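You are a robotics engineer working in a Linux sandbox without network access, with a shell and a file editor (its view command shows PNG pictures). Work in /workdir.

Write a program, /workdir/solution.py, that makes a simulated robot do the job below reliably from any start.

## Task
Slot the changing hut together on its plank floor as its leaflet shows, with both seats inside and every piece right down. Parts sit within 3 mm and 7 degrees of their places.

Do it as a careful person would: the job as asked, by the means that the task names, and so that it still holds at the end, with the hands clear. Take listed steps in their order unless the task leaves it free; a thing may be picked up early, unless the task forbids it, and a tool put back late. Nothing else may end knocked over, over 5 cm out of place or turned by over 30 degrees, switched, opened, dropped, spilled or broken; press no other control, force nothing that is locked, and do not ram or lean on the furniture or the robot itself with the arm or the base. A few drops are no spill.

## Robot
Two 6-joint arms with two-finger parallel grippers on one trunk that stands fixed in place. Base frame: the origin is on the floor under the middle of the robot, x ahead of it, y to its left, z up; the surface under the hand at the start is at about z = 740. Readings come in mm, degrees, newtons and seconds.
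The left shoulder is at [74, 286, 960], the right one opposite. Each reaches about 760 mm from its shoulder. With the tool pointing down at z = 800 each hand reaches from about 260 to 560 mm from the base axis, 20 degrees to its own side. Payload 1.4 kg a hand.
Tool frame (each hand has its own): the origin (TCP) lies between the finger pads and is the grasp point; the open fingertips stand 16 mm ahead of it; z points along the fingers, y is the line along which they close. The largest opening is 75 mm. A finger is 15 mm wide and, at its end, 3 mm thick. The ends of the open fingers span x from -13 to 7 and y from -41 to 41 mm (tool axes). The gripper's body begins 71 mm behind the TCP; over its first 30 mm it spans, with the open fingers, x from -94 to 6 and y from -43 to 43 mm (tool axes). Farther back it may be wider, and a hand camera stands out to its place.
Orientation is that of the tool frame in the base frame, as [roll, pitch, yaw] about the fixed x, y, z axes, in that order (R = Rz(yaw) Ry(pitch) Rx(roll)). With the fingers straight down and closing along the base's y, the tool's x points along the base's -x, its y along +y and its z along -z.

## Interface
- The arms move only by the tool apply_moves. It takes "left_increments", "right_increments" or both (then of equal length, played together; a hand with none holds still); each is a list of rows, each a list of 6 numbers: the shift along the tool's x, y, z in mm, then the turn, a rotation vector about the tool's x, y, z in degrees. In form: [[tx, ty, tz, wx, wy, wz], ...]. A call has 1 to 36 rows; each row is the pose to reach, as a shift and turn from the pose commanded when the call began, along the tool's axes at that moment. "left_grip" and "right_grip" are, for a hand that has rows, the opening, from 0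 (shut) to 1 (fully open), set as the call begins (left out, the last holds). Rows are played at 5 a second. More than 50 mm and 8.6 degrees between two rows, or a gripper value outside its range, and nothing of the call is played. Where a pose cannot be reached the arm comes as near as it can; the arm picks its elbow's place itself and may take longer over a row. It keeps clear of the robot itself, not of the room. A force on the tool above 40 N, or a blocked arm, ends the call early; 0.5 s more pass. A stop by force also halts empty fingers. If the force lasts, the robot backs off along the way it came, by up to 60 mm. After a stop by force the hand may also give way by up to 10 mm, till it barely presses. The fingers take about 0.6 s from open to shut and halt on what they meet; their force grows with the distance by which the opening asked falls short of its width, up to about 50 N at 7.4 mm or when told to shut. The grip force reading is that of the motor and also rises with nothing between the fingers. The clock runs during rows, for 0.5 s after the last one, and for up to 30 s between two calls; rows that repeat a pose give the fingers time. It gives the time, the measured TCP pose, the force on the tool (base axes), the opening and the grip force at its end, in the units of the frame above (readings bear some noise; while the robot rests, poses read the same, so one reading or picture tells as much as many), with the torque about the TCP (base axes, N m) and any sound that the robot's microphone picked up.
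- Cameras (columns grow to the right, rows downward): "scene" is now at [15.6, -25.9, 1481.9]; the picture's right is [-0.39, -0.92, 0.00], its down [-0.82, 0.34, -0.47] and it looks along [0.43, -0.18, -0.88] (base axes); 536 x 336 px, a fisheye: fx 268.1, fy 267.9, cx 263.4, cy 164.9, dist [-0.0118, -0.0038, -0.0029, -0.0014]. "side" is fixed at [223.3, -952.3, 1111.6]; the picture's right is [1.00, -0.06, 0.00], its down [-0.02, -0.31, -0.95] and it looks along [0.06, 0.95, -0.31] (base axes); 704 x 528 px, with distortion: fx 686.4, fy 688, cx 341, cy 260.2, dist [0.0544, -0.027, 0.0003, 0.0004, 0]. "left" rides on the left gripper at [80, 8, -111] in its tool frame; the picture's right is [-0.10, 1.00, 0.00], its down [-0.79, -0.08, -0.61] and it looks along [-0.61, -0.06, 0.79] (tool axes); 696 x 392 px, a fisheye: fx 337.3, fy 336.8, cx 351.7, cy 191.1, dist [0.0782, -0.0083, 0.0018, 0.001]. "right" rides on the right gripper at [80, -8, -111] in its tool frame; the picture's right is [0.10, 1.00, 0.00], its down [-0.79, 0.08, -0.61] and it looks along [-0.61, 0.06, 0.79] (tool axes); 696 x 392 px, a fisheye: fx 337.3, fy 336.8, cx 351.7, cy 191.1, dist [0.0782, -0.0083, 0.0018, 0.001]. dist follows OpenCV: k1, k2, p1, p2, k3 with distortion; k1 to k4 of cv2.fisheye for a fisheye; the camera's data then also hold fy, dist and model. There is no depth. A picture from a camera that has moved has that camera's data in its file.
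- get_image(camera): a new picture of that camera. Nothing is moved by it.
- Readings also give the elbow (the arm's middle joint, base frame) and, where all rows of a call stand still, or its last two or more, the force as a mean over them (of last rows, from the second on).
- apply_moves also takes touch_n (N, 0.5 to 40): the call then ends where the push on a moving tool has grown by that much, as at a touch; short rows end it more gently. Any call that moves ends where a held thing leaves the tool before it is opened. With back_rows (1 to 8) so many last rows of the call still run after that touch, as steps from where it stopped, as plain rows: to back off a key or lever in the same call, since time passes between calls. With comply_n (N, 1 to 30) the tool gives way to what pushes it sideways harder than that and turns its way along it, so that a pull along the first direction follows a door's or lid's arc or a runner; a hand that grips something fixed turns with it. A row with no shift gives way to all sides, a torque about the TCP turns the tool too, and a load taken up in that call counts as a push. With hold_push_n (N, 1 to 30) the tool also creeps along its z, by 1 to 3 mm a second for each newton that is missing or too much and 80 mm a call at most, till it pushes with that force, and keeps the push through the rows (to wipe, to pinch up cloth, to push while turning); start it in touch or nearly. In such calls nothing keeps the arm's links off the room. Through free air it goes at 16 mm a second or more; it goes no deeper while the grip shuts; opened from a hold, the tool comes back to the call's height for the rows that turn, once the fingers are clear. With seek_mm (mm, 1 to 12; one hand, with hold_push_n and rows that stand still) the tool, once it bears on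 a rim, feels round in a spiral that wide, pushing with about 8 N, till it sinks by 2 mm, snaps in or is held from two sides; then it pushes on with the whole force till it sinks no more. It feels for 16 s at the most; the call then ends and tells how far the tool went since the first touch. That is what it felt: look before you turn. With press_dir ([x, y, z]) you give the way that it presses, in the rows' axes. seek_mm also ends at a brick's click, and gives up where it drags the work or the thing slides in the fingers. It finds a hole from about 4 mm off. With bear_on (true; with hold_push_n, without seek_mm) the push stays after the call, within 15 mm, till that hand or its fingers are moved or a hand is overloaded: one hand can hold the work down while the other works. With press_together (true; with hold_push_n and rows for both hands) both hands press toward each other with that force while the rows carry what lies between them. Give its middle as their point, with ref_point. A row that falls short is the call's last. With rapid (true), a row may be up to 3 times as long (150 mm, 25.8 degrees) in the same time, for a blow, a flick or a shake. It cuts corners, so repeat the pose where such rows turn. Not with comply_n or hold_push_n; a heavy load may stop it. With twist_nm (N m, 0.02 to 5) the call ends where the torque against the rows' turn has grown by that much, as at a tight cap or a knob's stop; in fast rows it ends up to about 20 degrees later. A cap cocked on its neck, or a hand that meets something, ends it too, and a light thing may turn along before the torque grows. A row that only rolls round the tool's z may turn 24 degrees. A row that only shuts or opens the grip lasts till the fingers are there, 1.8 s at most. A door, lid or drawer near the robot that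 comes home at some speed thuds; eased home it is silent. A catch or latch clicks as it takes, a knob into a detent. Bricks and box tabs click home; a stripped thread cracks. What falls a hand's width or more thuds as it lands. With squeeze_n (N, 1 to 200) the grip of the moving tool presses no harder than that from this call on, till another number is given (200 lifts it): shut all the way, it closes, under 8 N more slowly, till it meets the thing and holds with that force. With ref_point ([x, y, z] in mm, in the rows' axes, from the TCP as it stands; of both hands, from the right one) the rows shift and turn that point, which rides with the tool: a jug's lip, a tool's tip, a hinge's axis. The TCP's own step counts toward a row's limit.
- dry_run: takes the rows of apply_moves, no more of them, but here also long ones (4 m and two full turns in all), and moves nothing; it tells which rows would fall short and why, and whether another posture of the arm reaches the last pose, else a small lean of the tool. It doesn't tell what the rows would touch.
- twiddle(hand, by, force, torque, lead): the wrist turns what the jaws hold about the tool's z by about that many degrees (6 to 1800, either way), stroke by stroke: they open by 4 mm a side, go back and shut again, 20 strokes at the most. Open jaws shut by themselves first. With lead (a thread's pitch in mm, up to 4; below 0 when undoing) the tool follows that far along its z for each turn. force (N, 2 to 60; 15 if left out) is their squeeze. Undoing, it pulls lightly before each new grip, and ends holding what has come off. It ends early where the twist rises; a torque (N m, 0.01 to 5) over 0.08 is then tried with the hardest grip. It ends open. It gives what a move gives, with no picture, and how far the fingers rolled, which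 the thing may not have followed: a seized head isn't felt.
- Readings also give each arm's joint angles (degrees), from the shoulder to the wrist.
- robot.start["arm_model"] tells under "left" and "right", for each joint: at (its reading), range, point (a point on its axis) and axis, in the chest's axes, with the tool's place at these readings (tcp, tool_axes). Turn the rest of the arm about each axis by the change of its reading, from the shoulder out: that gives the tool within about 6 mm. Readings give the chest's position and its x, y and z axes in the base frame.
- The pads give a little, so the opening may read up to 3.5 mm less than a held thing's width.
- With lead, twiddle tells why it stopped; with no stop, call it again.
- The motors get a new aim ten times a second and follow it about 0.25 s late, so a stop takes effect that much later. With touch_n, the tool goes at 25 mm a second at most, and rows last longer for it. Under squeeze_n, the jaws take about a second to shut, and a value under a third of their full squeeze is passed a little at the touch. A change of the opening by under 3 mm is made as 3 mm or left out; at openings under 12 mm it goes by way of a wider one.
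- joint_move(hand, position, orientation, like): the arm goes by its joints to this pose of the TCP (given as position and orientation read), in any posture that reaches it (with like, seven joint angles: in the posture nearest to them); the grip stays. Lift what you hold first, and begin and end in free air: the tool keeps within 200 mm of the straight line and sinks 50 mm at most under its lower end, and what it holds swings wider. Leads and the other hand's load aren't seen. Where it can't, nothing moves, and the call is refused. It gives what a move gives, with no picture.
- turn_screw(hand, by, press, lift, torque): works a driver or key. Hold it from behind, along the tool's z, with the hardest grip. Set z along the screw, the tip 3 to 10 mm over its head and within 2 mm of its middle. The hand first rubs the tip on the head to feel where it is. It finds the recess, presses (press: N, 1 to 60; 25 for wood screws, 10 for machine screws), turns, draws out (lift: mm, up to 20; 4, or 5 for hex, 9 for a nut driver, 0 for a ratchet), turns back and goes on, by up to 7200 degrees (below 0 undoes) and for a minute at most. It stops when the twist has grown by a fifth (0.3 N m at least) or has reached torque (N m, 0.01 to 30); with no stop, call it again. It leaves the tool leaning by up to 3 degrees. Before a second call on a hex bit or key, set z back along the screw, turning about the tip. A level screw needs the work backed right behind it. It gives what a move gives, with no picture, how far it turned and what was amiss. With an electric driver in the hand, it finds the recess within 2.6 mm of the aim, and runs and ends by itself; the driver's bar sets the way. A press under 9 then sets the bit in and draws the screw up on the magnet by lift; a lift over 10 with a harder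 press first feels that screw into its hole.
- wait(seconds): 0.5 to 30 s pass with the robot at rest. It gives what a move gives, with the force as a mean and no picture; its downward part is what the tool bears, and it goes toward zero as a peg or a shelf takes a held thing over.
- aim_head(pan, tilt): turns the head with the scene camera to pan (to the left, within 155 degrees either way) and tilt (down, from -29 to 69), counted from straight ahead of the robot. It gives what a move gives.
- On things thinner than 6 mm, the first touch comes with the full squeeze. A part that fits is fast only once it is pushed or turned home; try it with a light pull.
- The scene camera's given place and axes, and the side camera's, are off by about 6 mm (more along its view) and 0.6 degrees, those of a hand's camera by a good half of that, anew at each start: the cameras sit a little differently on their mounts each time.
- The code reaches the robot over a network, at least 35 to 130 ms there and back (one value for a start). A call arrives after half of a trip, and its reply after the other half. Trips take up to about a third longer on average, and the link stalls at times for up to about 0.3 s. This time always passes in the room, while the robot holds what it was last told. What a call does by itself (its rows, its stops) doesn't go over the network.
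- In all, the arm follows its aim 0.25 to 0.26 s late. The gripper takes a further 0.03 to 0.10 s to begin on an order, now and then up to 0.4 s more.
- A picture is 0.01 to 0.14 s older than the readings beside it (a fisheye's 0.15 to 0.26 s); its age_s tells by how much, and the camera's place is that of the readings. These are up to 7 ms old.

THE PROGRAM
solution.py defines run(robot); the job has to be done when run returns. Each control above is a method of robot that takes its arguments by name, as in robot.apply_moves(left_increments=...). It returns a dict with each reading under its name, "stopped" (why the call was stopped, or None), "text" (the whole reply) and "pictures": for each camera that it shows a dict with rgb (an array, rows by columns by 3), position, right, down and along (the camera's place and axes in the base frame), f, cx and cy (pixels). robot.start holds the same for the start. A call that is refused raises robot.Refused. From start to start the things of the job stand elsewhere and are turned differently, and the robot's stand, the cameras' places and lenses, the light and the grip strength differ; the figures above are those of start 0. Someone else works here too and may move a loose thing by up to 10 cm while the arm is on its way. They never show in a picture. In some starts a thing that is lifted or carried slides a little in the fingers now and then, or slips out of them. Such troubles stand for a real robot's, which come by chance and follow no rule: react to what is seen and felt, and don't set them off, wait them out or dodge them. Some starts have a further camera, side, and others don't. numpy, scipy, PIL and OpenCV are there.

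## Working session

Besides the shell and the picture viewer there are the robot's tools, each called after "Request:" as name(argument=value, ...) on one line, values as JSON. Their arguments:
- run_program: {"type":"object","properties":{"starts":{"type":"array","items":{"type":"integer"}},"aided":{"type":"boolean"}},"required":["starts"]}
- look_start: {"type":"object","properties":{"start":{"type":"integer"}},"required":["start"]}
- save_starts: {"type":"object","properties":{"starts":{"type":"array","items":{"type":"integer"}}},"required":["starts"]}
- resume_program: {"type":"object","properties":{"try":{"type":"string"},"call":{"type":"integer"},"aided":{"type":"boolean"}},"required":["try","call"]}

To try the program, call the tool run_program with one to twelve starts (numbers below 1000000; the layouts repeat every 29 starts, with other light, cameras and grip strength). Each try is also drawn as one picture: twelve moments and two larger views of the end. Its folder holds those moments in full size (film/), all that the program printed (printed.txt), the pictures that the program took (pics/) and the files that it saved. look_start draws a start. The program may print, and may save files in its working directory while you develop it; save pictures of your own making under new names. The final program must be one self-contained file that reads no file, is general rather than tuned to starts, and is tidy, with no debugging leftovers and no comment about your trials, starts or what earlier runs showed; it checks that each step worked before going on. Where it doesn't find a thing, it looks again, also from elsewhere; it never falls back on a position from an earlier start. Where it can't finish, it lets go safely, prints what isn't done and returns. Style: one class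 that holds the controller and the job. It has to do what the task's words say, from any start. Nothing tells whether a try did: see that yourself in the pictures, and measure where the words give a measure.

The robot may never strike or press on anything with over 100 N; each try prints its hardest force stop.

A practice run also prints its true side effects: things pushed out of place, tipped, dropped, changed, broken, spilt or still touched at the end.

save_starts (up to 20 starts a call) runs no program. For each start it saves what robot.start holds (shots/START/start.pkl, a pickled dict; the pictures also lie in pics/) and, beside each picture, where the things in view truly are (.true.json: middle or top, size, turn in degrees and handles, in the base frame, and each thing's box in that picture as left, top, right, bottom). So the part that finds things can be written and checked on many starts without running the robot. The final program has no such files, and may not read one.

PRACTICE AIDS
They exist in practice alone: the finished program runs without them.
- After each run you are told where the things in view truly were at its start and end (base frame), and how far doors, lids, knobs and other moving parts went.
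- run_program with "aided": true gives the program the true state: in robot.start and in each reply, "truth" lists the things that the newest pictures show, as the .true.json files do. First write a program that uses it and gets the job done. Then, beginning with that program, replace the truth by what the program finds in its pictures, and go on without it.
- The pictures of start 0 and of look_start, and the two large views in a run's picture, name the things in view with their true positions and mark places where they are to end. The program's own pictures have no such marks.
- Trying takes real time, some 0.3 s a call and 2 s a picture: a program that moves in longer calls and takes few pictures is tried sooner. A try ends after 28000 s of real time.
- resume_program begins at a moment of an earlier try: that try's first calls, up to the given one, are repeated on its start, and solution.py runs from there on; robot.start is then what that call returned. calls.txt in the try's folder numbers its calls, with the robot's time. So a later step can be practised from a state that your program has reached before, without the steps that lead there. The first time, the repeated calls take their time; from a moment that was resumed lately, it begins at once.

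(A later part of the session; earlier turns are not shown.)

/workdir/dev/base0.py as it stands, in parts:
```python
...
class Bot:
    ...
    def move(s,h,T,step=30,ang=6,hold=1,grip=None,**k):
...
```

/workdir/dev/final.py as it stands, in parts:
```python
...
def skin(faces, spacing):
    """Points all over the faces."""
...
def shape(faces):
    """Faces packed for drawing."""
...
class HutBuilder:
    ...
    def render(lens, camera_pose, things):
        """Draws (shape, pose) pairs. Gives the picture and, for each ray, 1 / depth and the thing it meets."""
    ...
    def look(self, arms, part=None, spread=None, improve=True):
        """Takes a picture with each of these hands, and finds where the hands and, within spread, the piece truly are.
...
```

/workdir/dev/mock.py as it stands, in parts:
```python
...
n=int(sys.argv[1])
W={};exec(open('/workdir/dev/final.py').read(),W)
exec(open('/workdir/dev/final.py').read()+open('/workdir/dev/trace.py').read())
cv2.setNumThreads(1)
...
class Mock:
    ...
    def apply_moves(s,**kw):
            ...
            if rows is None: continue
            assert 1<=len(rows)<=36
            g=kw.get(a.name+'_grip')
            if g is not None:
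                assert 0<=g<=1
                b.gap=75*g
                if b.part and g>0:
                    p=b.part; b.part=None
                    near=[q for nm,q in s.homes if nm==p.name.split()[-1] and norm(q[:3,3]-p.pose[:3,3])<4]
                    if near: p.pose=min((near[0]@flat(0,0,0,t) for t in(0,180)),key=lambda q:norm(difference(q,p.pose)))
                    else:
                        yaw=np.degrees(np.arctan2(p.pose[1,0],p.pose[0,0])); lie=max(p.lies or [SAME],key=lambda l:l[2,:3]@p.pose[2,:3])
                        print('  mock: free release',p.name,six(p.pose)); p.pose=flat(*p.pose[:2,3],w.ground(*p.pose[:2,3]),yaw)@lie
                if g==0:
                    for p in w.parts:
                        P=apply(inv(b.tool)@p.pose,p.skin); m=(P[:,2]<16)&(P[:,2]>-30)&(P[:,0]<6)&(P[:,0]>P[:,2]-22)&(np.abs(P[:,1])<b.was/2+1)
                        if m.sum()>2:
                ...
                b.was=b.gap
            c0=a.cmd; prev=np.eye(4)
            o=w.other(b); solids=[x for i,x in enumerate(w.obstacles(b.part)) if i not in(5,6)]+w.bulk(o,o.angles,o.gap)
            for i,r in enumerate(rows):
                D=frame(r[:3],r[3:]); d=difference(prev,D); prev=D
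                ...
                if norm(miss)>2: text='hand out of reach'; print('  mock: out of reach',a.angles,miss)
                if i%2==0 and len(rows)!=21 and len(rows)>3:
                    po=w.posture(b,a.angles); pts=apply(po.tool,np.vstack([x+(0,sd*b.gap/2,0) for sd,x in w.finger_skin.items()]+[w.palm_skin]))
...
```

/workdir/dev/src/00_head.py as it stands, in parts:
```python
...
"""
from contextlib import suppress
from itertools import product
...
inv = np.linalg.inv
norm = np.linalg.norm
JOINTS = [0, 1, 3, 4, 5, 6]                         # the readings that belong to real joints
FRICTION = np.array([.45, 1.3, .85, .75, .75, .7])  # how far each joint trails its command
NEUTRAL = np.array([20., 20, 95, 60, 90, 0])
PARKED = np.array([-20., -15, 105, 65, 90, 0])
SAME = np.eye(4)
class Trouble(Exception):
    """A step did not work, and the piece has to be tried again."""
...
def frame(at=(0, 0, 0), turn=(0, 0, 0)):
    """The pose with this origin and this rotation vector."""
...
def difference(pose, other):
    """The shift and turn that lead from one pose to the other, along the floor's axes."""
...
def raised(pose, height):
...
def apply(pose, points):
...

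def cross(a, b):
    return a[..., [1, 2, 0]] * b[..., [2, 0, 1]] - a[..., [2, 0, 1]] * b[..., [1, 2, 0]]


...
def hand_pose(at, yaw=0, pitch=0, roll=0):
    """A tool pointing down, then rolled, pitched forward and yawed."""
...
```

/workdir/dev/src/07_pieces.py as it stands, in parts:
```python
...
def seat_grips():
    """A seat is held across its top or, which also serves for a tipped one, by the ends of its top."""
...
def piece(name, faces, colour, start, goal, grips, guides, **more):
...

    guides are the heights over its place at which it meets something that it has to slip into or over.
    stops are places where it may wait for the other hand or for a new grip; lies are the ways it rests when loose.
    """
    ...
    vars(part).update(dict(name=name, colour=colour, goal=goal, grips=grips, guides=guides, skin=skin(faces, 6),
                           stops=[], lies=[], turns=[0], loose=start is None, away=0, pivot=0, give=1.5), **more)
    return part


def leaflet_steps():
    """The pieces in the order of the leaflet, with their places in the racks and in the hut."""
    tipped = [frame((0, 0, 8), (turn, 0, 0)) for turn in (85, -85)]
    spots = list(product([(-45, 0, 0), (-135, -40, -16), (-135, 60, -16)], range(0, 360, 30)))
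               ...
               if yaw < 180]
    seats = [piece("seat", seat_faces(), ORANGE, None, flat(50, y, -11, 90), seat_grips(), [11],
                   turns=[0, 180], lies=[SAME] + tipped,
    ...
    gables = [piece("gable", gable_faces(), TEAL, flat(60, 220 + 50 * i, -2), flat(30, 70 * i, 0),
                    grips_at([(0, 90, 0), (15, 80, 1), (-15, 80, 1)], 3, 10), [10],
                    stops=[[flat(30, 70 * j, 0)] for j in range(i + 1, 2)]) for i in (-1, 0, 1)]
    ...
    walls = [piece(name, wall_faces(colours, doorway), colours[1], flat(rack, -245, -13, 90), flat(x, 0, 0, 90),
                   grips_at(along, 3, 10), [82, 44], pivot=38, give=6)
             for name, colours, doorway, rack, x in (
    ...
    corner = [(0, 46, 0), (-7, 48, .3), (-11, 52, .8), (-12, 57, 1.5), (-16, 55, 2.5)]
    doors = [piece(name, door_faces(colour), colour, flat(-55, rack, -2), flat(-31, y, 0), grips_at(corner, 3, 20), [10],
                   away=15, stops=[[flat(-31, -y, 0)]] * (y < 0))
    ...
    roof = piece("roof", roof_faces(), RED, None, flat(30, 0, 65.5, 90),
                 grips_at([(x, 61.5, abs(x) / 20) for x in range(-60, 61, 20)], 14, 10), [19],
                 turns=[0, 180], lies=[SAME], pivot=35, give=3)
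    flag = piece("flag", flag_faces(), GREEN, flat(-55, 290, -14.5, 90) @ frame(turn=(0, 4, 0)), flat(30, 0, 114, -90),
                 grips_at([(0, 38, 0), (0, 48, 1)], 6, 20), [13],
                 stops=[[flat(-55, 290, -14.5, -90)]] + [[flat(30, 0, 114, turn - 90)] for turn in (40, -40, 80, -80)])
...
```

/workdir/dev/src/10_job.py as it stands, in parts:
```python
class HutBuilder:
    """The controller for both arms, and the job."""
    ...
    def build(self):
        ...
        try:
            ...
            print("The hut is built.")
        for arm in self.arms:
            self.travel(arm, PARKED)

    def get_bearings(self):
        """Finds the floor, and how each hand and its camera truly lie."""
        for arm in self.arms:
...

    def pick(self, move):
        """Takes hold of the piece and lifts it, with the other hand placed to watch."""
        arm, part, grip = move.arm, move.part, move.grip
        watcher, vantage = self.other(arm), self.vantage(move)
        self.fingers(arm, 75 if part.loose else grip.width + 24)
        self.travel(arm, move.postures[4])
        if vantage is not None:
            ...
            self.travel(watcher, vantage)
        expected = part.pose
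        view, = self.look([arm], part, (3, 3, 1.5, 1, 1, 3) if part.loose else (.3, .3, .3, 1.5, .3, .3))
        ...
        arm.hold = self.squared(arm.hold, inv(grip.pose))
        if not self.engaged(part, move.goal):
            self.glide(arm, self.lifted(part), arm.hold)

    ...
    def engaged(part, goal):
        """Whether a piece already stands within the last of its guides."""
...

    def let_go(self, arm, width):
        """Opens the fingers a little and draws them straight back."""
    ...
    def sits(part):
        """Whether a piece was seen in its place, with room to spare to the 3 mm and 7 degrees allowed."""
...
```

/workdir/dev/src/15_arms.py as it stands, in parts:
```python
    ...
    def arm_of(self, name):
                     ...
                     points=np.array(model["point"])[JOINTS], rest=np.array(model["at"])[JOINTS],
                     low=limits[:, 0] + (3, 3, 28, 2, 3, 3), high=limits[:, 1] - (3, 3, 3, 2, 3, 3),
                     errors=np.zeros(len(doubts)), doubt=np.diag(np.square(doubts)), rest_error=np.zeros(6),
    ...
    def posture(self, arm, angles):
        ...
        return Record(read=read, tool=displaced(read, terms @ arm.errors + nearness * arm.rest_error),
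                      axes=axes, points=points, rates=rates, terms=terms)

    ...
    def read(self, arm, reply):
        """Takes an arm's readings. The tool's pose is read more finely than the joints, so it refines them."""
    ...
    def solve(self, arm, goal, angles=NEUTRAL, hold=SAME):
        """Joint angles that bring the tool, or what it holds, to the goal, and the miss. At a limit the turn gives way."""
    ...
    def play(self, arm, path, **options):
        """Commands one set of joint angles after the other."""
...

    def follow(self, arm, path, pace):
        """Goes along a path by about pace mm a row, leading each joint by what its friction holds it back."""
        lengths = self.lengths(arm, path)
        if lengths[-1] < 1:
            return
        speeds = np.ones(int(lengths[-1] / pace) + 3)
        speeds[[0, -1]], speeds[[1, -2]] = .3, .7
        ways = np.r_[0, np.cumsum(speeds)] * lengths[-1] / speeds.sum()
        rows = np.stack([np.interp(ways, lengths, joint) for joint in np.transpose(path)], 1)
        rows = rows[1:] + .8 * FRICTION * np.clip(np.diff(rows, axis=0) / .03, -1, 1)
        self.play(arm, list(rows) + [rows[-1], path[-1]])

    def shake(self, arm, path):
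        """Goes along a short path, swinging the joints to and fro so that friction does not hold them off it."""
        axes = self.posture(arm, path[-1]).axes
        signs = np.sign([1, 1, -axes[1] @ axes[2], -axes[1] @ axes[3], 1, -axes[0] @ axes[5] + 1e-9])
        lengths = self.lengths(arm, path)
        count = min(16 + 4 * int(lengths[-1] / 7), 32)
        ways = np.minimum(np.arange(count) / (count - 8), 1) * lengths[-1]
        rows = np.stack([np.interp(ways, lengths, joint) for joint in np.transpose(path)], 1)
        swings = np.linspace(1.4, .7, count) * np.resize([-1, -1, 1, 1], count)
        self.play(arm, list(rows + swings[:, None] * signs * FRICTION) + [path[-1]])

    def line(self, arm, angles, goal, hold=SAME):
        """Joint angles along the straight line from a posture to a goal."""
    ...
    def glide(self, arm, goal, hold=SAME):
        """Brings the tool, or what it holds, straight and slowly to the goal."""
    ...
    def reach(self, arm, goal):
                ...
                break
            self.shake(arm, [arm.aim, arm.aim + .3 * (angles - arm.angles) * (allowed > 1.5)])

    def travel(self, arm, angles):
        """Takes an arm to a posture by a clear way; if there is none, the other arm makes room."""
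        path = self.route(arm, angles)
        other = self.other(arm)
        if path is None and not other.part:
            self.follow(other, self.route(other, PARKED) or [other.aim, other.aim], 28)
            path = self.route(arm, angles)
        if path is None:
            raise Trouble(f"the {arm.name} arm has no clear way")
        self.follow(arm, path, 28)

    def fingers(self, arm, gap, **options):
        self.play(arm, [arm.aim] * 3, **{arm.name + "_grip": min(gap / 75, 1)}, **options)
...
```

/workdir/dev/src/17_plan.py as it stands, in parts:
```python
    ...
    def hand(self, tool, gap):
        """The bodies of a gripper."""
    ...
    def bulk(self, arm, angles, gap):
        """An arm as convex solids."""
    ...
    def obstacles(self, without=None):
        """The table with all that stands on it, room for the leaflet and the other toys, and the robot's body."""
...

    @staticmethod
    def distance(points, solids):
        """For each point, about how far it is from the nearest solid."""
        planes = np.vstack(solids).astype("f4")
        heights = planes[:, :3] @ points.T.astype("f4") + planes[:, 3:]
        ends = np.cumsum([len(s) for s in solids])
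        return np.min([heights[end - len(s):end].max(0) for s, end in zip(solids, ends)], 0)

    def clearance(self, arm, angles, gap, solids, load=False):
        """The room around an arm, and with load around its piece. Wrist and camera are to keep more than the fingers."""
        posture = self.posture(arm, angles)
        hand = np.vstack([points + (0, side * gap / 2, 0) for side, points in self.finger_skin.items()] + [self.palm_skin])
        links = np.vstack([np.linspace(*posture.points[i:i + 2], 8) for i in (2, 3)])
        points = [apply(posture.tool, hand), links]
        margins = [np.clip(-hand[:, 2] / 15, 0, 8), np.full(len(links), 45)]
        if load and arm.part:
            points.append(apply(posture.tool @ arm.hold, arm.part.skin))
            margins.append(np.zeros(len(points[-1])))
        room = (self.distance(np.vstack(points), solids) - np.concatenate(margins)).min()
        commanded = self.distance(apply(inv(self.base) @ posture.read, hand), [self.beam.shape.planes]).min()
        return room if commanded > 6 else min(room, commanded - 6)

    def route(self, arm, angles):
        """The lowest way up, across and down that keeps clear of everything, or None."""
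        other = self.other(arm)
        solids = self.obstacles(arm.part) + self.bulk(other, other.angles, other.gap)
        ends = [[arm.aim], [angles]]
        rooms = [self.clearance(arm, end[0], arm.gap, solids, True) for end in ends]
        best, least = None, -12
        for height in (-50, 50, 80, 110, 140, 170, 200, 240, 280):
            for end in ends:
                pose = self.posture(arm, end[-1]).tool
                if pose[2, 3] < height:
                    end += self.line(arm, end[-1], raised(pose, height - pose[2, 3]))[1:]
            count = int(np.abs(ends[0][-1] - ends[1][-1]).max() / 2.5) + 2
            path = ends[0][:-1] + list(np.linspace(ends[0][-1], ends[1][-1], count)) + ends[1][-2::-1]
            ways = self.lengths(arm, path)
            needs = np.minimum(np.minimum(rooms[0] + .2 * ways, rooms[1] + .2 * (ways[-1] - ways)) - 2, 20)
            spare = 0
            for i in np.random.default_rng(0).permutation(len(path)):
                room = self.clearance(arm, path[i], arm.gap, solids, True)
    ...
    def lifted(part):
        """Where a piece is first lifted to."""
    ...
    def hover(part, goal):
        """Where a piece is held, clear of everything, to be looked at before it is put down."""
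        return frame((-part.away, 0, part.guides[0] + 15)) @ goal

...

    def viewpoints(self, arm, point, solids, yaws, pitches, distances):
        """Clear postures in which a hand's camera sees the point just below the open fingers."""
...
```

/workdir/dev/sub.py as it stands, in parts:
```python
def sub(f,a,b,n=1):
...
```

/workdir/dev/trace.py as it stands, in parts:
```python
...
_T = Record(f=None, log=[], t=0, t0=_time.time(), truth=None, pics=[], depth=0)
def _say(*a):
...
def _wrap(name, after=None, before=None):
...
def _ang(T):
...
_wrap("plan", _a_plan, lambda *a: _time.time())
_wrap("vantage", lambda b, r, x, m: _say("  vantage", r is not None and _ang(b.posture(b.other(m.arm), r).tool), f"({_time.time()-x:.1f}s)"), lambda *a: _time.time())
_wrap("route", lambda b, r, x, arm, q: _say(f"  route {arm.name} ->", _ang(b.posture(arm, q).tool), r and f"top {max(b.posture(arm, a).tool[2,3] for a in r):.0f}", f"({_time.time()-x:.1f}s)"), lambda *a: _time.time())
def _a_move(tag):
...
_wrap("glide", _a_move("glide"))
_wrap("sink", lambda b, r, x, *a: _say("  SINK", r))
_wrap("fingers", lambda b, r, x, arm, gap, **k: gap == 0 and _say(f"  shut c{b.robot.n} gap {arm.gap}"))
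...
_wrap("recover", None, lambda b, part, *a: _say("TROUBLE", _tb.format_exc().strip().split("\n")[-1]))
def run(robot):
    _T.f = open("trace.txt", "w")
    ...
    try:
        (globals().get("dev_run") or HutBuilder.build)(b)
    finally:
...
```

```bash
cd /workdir; cp -r dev/src dev/src_v2; cat > /tmp/ed.py <<'E'
import sys; sys.path.insert(0,'/workdir/dev')
from sub import sub
import re
sub('00_head.py',"from contextlib import suppress","from contextlib import contextmanager, suppress")
sub('00_head.py',"FRICTION = np.array([.45, 1.3, .85, .75, .75, .7])  # how far each joint trails its command",
"FRICTION = np.array([.45, .33, .9, .75, .8, .74])   # how far each joint trails its command\nDRAG = np.array([0, .115, 0, .3, 0, 0])             # and how much further for each unit of its load")
sub('15_arms.py',"axes=axes, points=points, rates=rates, terms=terms)","axes=axes, points=points, rates=rates, terms=terms, friction=FRICTION + DRAG * np.abs(loads))")
sub('15_arms.py',"(3, 3, 28, 2, 3, 3)","(3, 3, 25, 2, 3, 3)")
s=open('/workdir/dev/src/15_arms.py').read()
a=s.index('    def follow('); b=s.index('    def line(')
s=s[:a]+'''    def follow(self, arm, path, pace):
        """Goes along a path by about pace mm a row, leading each joint by what its friction holds it back."""
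        lengths = self.lengths(arm, path)
        if lengths[-1] < 1:
            return
        speeds = np.ones(int(lengths[-1] / pace) + 3)
        speeds[[0, -1]], speeds[[1, -2]] = .3, .7
        rows = between(path, lengths, np.r_[0, np.cumsum(speeds)] * lengths[-1] / speeds.sum())
        rows = [row + .9 * self.posture(arm, row).friction * np.clip(step / .03, -1, 1)
                for row, step in zip(rows[1:], np.diff(rows, axis=0))]
        self.play(arm, rows + [rows[-1], path[-1]])

    def shake(self, arm, path, swings):
        """Goes along a short path, swinging the joints to and fro so that friction does not hold them off it."""
        posture, count = self.posture(arm, path[-1]), 4 * swings
        axes, ticks = posture.axes, np.arange(count + 8)
        signs = np.sign([1, 1, -axes[1] @ axes[2], -axes[1] @ axes[3], 1, -axes[0] @ axes[5] + 1e-9])
        sizes = np.interp(ticks, (0, count, count + 8), (1.4, 1.15, .7)) * np.resize([-1, -1, 1, 1], len(ticks))
        rows = between(path, np.linspace(0, count, len(path)), ticks) + sizes[:, None] * signs * posture.friction
        self.play(arm, list(rows) + [path[-1]])

'''+s[b:]
a=s.index('    def travel('); b=s.index('    def fingers(')
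s=s[:a]+'''    def travel(self, arm, angles):
        """Takes an arm to a posture by a clear way, after the other arm has made room."""
        for mover, goal in [(self.other(arm), PARKED)] * (angles is not PARKED) + [(arm, angles)]:
            if np.abs(mover.aim - goal).max() > .5:
                path = self.route(mover, goal)
                if path is None:
                    raise Trouble(f"the {mover.name} arm has no clear way")
                self.follow(mover, path, 28)

'''+s[b:]
s=s.replace("self.shake(arm, [arm.aim, arm.aim + .3 * (angles - arm.angles) * (allowed > 1.5)])","self.shake(arm, [arm.aim, arm.aim + .3 * (angles - arm.angles) * (allowed > 1.5)], 2)")
open('/workdir/dev/src/15_arms.py','w').write(s)
sub('00_head.py','''def cross(a, b):''','''def between(path, marks, places):
    """The rows of a path, which lie at these marks, interpolated at other places."""
    return np.stack([np.interp(places, marks, column) for column in np.transpose(path)], 1)


def cross(a, b):''')

# pieces
sub('07_pieces.py','''    guides are the heights over its place at which it meets something that it has to slip into or over.
''','''    Each of its guides is something that it has to slip into or over: the heights over its place at which it meets
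    it and is through, and how far to feel for it along x and y.
''')
sub('07_pieces.py',"away=0, pivot=0, give=1.5), **more)","away=0, give=1.5), **more)\n    part.feet = part.skin[part.skin[:, 2] < part.skin[:, 2].min() + 1]")
sub('07_pieces.py',"seat_grips(), [11],","seat_grips(), [(11, 5, 3, 3)],")
sub('07_pieces.py',"    tipped = [frame","    floor_slot = [(10, 5, 1.5, 3.5)]\n    tipped = [frame")
sub('07_pieces.py',"3, 10), [10],","3, 10), floor_slot,",2)
sub('07_pieces.py',"3, 20), [10],","3, 20), floor_slot,")
sub('07_pieces.py',"[82, 44], pivot=38, give=6)","[(83, 68, 0, 3.5), (38, 30, 12, 0)], give=6)")
sub('07_pieces.py',"14, 10), [19],","14, 10), [(19, 11, 6, 0)],")
sub('07_pieces.py',"lies=[SAME], pivot=35, give=3)","lies=[SAME], give=3)")
sub('07_pieces.py',"6, 20), [13],","6, 20), [(13, 6, 3, 3)],")

# plan
sub('17_plan.py','''    def route(self, arm, angles):
        """The lowest way up, across and down that keeps clear of everything, or None."""
        other = self.other(arm)
        solids = self.obstacles(arm.part) + self.bulk(other, other.angles, other.gap)
''','''    def route(self, arm, angles, others=()):
        """The lowest way up, across and down that keeps clear of everything and of these other solids, or None."""
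        other = self.other(arm)
        solids = self.obstacles(arm.part) + self.bulk(other, other.angles, other.gap) + list(others)
''')
sub('17_plan.py',"part.guides[0] + 15)) @ goal","part.guides[0][0] + 17)) @ goal")
s=open('/workdir/dev/src/17_plan.py').read()
a=s.index('    def viewpoints(')
s=s[:a]+'''    def viewpoints(self, arm, point, solids, yaws, pitches, distances, sides=(0,)):
        """Clear postures in which a hand's camera sees the point just below the open fingers, or to a side of them."""
        for yaw, pitch, side in product(yaws, pitches, sides):
            turn = hand_pose((0, 0, 0), yaw, pitch)
            for distance in distances:
                sight = arm.mount[:3, 3] + distance * np.array([-.41, side, .91]) / np.hypot(1, side)
                angles, miss = self.solve(arm, frame(point - apply(turn, sight)) @ turn)
                if norm(miss) < 5 and self.clearance(arm, angles, 75, solids) > 25:
                    yield angles
                    break

    def way_to_watch(self, move):
        """The free hand's way to where its camera best sees what the working hand's own camera can't, or None."""
        arm, watcher, part = move.arm, self.other(move.arm), move.part
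        busy = [s for angles in move.postures[:3] for s in self.bulk(arm, angles, 40)]
        busy += [part.shape.planes @ inv(pose) for pose in (move.goal, self.hover(part, move.goal))]
        pose = raised(move.goal, part.guides[-1][0] + 10)
        tool = pose @ move.grip.pose
        things = [(part.shape, pose)] + [(b.shape, b.pose) for b in self.hand(tool, move.grip.width) + [self.beam] + [
            p for p in self.parts if p is not part and p.pose is not None and norm(p.pose[:2, 3]) < 150]]
        point = apply(pose, (0, 0, part.skin[:, 2].mean() / 2))

        def worth(angles):
            seat = self.posture(watcher, angles).tool
            camera = seat @ watcher.mount
            own = [(b.shape, b.pose) for b in self.hand(seat, 75)]
            seen = (self.render(self.lenses[watcher.name], camera, things + own)[2] == 0).sum()
            sight = (point - camera[:3, 3]) / norm(point - camera[:3, 3])
            return np.sqrt(seen) * (.3 + abs(sight @ tool[:3, 1]))

        inward = -np.sign(self.posture(watcher, NEUTRAL).points[0, 1] - self.base[1, 3])
        postures = self.viewpoints(watcher, point, self.obstacles(part) + busy, inward * np.arange(-20, 131, 25),
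                                   (10, 25, 40), (210, 260, 320, 380), (-.45, 0, .45))
        paths = (self.route(watcher, angles, busy) for angles in sorted(postures, key=worth, reverse=True))
        return next((path for path in paths if path), None)
'''
open('/workdir/dev/src/17_plan.py','w').write(s)

# job
s=open('/workdir/dev/src/10_job.py').read()
a=s.index('    def pick('); b=s.index('        expected = part.pose')
s=s[:a]+'''    def pick(self, move):
        """Takes hold of the piece and lifts it."""
        arm, part, grip = move.arm, move.part, move.grip
        self.fingers(arm, 75 if part.loose else grip.width + 24)
        self.travel(arm, move.postures[4])
'''+s[b:]
a=s.index('        if not self.engaged(part, move.goal):'); b=s.index('    @staticmethod\n    def squared')
s=s[:a]+'''        if not self.over(part, move.goal):
            self.glide(arm, self.lifted(part), arm.hold)

'''+s[b:]
a=s.index('    @staticmethod\n    def engaged'); b=s.index('    def let_go(')
s=s[:a]+'''    @staticmethod
    def over(part, goal):
        """Whether a piece is so near its place that it can be brought there in a straight line."""
        miss = difference(goal, part.pose)
        return norm(miss[:2]) < 25 and norm(miss[3:]) < 15

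    @contextmanager
    def watched(self, move):
        """Has the free hand look on, if there is room for it, and gives the hands whose cameras see the work."""
        watcher, path = self.other(move.arm), self.way_to_watch(move)
        if path is None:
            yield [move.arm]
            return
        try:
            self.fingers(watcher, 75)
            self.follow(watcher, path, 28)
            yield [watcher, move.arm]
        finally:
            self.follow(watcher, path[np.abs(np.array(path) - watcher.aim).max(1).argmin()::-1], 28)

    def put(self, move):
        """Carries the piece over its place, sinks it home, lets go and checks that it sits."""
        arm, part, goal = move.arm, move.part, move.goal
        if not self.over(part, goal):
            self.travel(arm, self.solve(arm, self.hover(part, goal), move.postures[1], arm.hold)[0])
        with self.watched(move) as eyes:
            self.check_hold(eyes, part)
            self.sink(arm, goal, eyes)
            self.let_go(arm, move.grip.width)
            part.loose = not move.final and bool(part.lies)
            self.look(eyes, part, (1, 1, 1.5, 2, 1, 1))
        if move.final and not self.sits(part):
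            raise Trouble("it does not sit right")

    def check_hold(self, eyes, part, improve=True):
        """Finds how the piece lies in the fingers."""
        for scale in 1, 3:
            self.look(eyes, part, (3 * scale, .5, 3 * scale, .4, 2.5 * scale, .4), improve)
            if part.seen:
                return

    def sink(self, arm, goal, eyes):
        """Works the held piece through each of its guides, feeling for one that it has missed, and presses it home."""
        part = arm.part

        def height():
            return (apply(part.pose, part.feet) - apply(goal, part.feet))[:, 2].max()

        def work(places, swings):
            path = [arm.aim]
            for place in places:
                path.append(self.solve(arm, goal @ frame(place), path[-1], arm.hold)[0])
            self.shake(arm, path, swings)

        for top, through, *sway in part.guides:
            for attempt in range(7):
                if height() < through:
                    break
                self.glide(arm, raised(goal, top + 5), arm.hold)
                if attempt:
                    self.check_hold(eyes, part)
                    turns = np.linspace(0, 2 * np.pi, 17)[1:, None] * (1, 2) * (-1) ** attempt
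                    work(np.c_[sway * np.sin(turns), np.linspace(top - 1, top - 9, 16)], 12)
                work([(0, 0, through - 10)], 2 if attempt else 4)
                self.check_hold(eyes, part, False)
            if height() > through:
                self.glide(arm, self.hover(part, goal), arm.hold)
                raise Trouble("it does not slip in")
        for depth in 6, 6, 9, 12:
            if height() > 1.5:
                work([(0, 0, max(height() - 30, -depth))], 4)
                self.check_hold(eyes, part, False)

'''+s[b:]
s=s.replace('''        for arm in self.arms:
            self.travel(arm, PARKED)

    def get_bearings''','''        for arm in self.arms:
            with suppress(Trouble):
                self.travel(arm, PARKED)

    def get_bearings''')
open('/workdir/dev/src/10_job.py','w').write(s)
E
python /tmp/ed.py; python - <<'E'
s=open('/workdir/dev/trace.py').read()
a=s.index('_wrap("vantage"'); b=s.index('_wrap("route"')
s=s[:a]+'_wrap("way_to_watch", lambda b, r, x, m: _say("  vantage", r and _ang(b.posture(b.other(m.arm), r[-1]).tool), f"({_time.time()-x:.1f}s)"), lambda *a: _time.time())\n'+s[b:]
s=s.replace('lambda b, r, x, arm, q: _say(f"  route','lambda b, r, x, arm, q, *o: o or _say(f"  route')
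s=s.replace('_wrap("sink", lambda b, r, x, *a: _say("  SINK", r))','_wrap("sits", None) if 0 else None')
s=s.replace('''_wrap("sits", None) if 0 else None\n''','')
s=s.replace('(globals().get("dev_run") or HutBuilder.build)(b)','(globals().get("dev_run") or _dev_build)(b)')
s=s.replace('def run(robot):','''def _dev_build(b):
    install = b.install
    def go(part):
        t = _T.t
        try: install(part); _say("DONE", part.name, round(_T.t - t))
        except Trouble as e:
            _say("FAILED", part.name); print("FAILED", part.name)
            if any(a.part for a in b.arms): raise
    b.install = go
    b.build()
_print, _last = print, [None]
def print(*a, **k):
    if k or a != _last[0]: _print(*a, **k)
    if not k: _last[0] = a
def run(robot):''')
open('/workdir/dev/trace.py','w').write(s)
s=open('/workdir/dev/mock.py').read()
s=s.replace("near=[q for nm,q in s.homes if nm==p.name.split()[-1] and norm(q[:3,3]-p.pose[:3,3])<4]","near=[q for nm,q in s.homes if nm==p.name.split()[-1] and norm((q[:3,3]-p.pose[:3,3])*(1,1,.4))<4]")
s=s.replace("if i%2==0 and len(rows)!=21 and len(rows)>3:","if i%2==0 and len(rows)>3 and not (b.part and norm(b.part.pose[:2,3]-_T.move.goal[:2,3])<25):")
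open('/workdir/dev/mock.py','w').write(s)
E
dev/build.sh dev; (timeout 550 python dev/mock.py 25 > /tmp/m25.txt 2>&1 &  timeout 550 python dev/mock.py 0 > /tmp/m0.txt 2>&1; wait); cat /tmp/m25.txt /tmp/m0.txt; grep -hE "PLAN|vantage|HIT|TROUBLE" /tmp/mock/{25,0}/trace.txt | cut -c1-170
```

```text
The hut is built.
['25'] sim 623 real 135 pics 105 []
The hut is built.
['0'] sim 640 real 136 pics 105 []
[   23|  17] PLAN c14 seat right final=True cost 0.7 w20 from [-123.1 -115.0   15.4] y93 p20 r-0 to [50.0 35.0 20.0] y90 p20 r0 (0.8s)
[   40|  20]   vantage [-93.2 105.2 125.8] y-30 p40 r0 (1.8s)
[   62|  26] PLAN c35 seat right final=True cost 0.0 w20 from [-144.0 -305.9   15.3] y89 p10 r-0 to [ 50.0 -35.0  20.0] y90 p10 r0 (0.4s)
[   80|  28]   vantage [-93.2  35.2 125.8] y-30 p40 r-0 (1.6s)
[   95|  31]   mock: HIT right -1.8 [ 41.8 -37.4  14.3] None
[  102|  33] PLAN c56 gable left final=True cost 2.0 w3 from [ 60.0 170.0  88.0] y0 p40 r0 to [ 30.0 -70.0  90.0] y0 p40 r0 (0.3s)
[  124|  36]   vantage [ -72.6 -231.6  136.3] y104 p39 r0 (1.3s)
[  149|  40] PLAN c78 gable left final=True cost 1.3 w3 from [ 60.0 220.0  88.0] y0 p30 r0 to [30.0  0.0 90.0] y0 p30 r0 (0.1s)
[  165|  42]   vantage [ -21.3 -170.1  136.3] y30 p40 r0 (1.3s)
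[  185|  47] PLAN c99 gable left final=True cost 0.0 w3 from [ 60.0 270.0  88.0] y0 p10 r0 to [30.0 70.0 90.0] y0 p10 r0 (0.0s)
[  201|  49]   vantage [-13.2 -97.7 166.6] y130 p25 r0 (1.7s)
[  228|  59] PLAN c120 plain wall right final=True cost 2.5 w3 from [ 115.0 -275.0   53.0] y90 p30 r0 to [ 70.0 -30.0  66.0] y90 p30 r0 (5.6s)
[  250|  62]   vantage [-96.9  67.5 163.8] y20 p40 r-0 (1.9s)
[  286|  74] PLAN c149 doorway wall right final=True cost 2.0 w3 from [  68.0 -225.0   60.0] y90 p10 r0 to [-10.0  20.0  73.0] y90 p10 r0 (3.7s)
[  303|  76]   vantage [-176.9   67.5  165.4] y20 p40 r-0 (1.8s)
[  339|  85] PLAN c177 purple door left final=True cost 3.2 w3 from [-71.0 220.0  53.0] y0 p30 r0 to [-47.0 -53.0  55.0] y0 p30 r0 (1.2s)
[  361|  88]   vantage [-133.6 -214.6  127.1] y105 p40 r-0 (1.6s)
[  387|  94] PLAN c199 pink door left final=True cost 2.2 w3 from [-67.0 170.0  55.0] y0 p30 r0 to [-43.0  53.0  57.0] y0 p30 r0 (1.3s)
[  403|  97]   vantage [-133.6 -108.6  127.1] y105 p40 r-0 (1.8s)
[  428| 102] PLAN c220 fence right final=True cost 0.0 w3 from [-135.0  180.0   22.0] y90 p10 r0 to [-83.0 -72.0  24.0] y90 p10 r0 (0.1s)
[  441| 103]   mock: HIT right -4.7 [-127.3  177.2   -6.7] None
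[  452| 105]   vantage [-205.8   59.8  123.1] y-5 p40 r-0 (2.3s)
[  474| 110] PLAN c242 fence left final=True cost 0.0 w3 from [-135.0  270.0   22.0] y-90 p10 r0 to [-83.0  72.0  24.0] y-90 p10 r0 (0.1s)
[  497| 114]   vantage [-201.4  -60.5  121.1] y5 p40 r-0 (2.3s)
[  519| 119] PLAN c264 roof right final=True cost 0.7 w14 from [ -38.0 -244.9   45.2] y-90 p20 r-0 to [ 30.0   0.0 127.0] y90 p20 r-0 (0.2s)
[  531| 120]   mock: HIT right -5.7 [ -28.7 -244.7   33.8] None
[  531| 120]   mock: HIT right -14.4 [ -29.2 -248.4   21.8] None
[  531| 120]   mock: HIT right -16.1 [ -29.4 -248.2   19.6] None
[  547| 122]   vantage [-136.9   67.5  204.4] y20 p40 r-0 (2.0s)
[  568| 127] PLAN c287 flag left final=True cost 0.7 w6 from [-55.0 292.7  23.4] y90 p26 r0 to [ 30.0   0.0 152.0] y-90 p30 r-0 (0.2s)
[  597| 130]   vantage [-133.3  -70.1  251.7] y-20 p40 r-0 (2.1s)
[   23|  17] PLAN c14 seat right final=True cost 0.7 w20 from [-130.9  -70.9   15.0] y42 p0 r0 to [50.0 35.0 20.0] y-90 p-0 r0 (0.5s)
[   42|  20]   vantage [-87.6 101.7 119.5] y-30 p40 r-0 (1.7s)
[   65|  26] PLAN c35 seat right final=True cost 3.3 w46 from [-146.1 -274.8   22.5] y-0 p5 r-0 to [ 49.0 -35.0  27.0] y0 p5 r0 (1.0s)
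[   85|  28]   vantage [-112.3   65.5  107.3] y-80 p40 r0 (1.4s)
[  109|  33] PLAN c56 gable right final=True cost 0.7 w3 from [ 60.0 170.0  88.0] y0 p20 r0 to [ 30.0 -70.0  90.0] y0 p20 r0 (0.1s)
[  124|  35]   vantage [-74.6  89.6 132.1] y-105 p40 r0 (1.6s)
[  150|  40] PLAN c77 gable right final=True cost 1.3 w3 from [ 60.0 220.0  88.0] y0 p30 r0 to [30.0  0.0 90.0] y0 p30 r0 (0.2s)
[  166|  42]   vantage [-74.6 159.6 132.1] y-105 p40 r0 (1.5s)
[  191|  47] PLAN c98 gable left final=True cost 0.7 w3 from [ 60.0 270.0  88.0] y0 p20 r0 to [30.0 70.0 90.0] y0 p20 r0 (0.1s)
[  211|  49]   vantage [-128.8  -34.1  132.6] y80 p40 r0 (1.4s)
[  235|  57] PLAN c120 plain wall right final=True cost 2.0 w3 from [ 115.0 -265.0   60.0] y-90 p10 r0 to [ 70.0 -20.0  73.0] y-90 p10 r0 (4.0s)
[  256|  61]   vantage [-119.5   22.5  157.6] y-55 p40 r-0 (2.1s)
[  295|  72] PLAN c149 doorway wall right final=True cost 2.0 w3 from [  68.0 -225.0   60.0] y90 p10 r0 to [-10.0  20.0  73.0] y90 p10 r0 (4.2s)
[  318|  76]   vantage [-225.2   75.9  182.8] y20 p40 r-1 (2.0s)
[  357|  85] PLAN c178 purple door left final=True cost 3.0 w3 from [-62.0 220.0  46.0] y180 p-20 r0 to [-38.0 -53.0  48.0] y180 p-20 r0 (1.5s)
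[  385|  87]   vantage [   4.3 -176.4   99.7] y55 p40 r0 (1.5s)
[  407|  94] PLAN c201 pink door left final=True cost 2.5 w3 from [-71.0 170.0  53.0] y0 p20 r0 to [-47.0  53.0  55.0] y0 p20 r0 (1.4s)
[  428|  97]   vantage [-131.0 -108.4  123.4] y105 p40 r0 (1.6s)
[  454| 102] PLAN c223 fence left final=True cost 1.3 w3 from [-135.0  180.0   22.0] y-90 p30 r0 to [-83.0 -72.0  24.0] y-90 p30 r0 (0.3s)
[  472| 105]   vantage [  70.7 -165.4  117.4] y101 p38 r1 (2.0s)
[  497| 110] PLAN c244 fence left final=True cost 0.0 w3 from [-135.0  270.0   22.0] y-90 p10 r0 to [-83.0  72.0  24.0] y-90 p10 r0 (0.1s)
[  513| 114]   vantage [-268.8  -18.8  183.6] y-20 p25 r-0 (2.7s)
[  536| 119] PLAN c265 roof right final=True cost 0.0 w14 from [ -38.1 -244.9   45.2] y-90 p10 r-0 to [ 30.0   0.0 127.0] y90 p10 r-0 (0.2s)
[  548| 120]   mock: HIT right -4.1 [ -28.8 -238.8   36.4] None
[  548| 120]   mock: HIT right -13.0 [ -29.2 -241.0   23.8] None
[  548| 120]   mock: HIT right -14.7 [ -29.5 -241.6   21.6] None
[  564| 123]   vantage [-159.5   22.5  198.2] y-55 p40 r-0 (2.3s)
[  589| 127] PLAN c288 flag right final=True cost 0.7 w6 from [-55.0 292.7  23.4] y90 p6 r0 to [ 30.0   0.0 152.0] y-90 p10 r0 (0.4s)
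[  596| 128]   mock: HIT right -3.4 [-70.0 288.0  -5.4] None
[  596| 128]   mock: HIT right -5.7 [-68.3 287.4  -7.7] None
[  612| 131]   vantage [-132.3  100.5  247.5] y-80 p40 r0 (2.4s)
```

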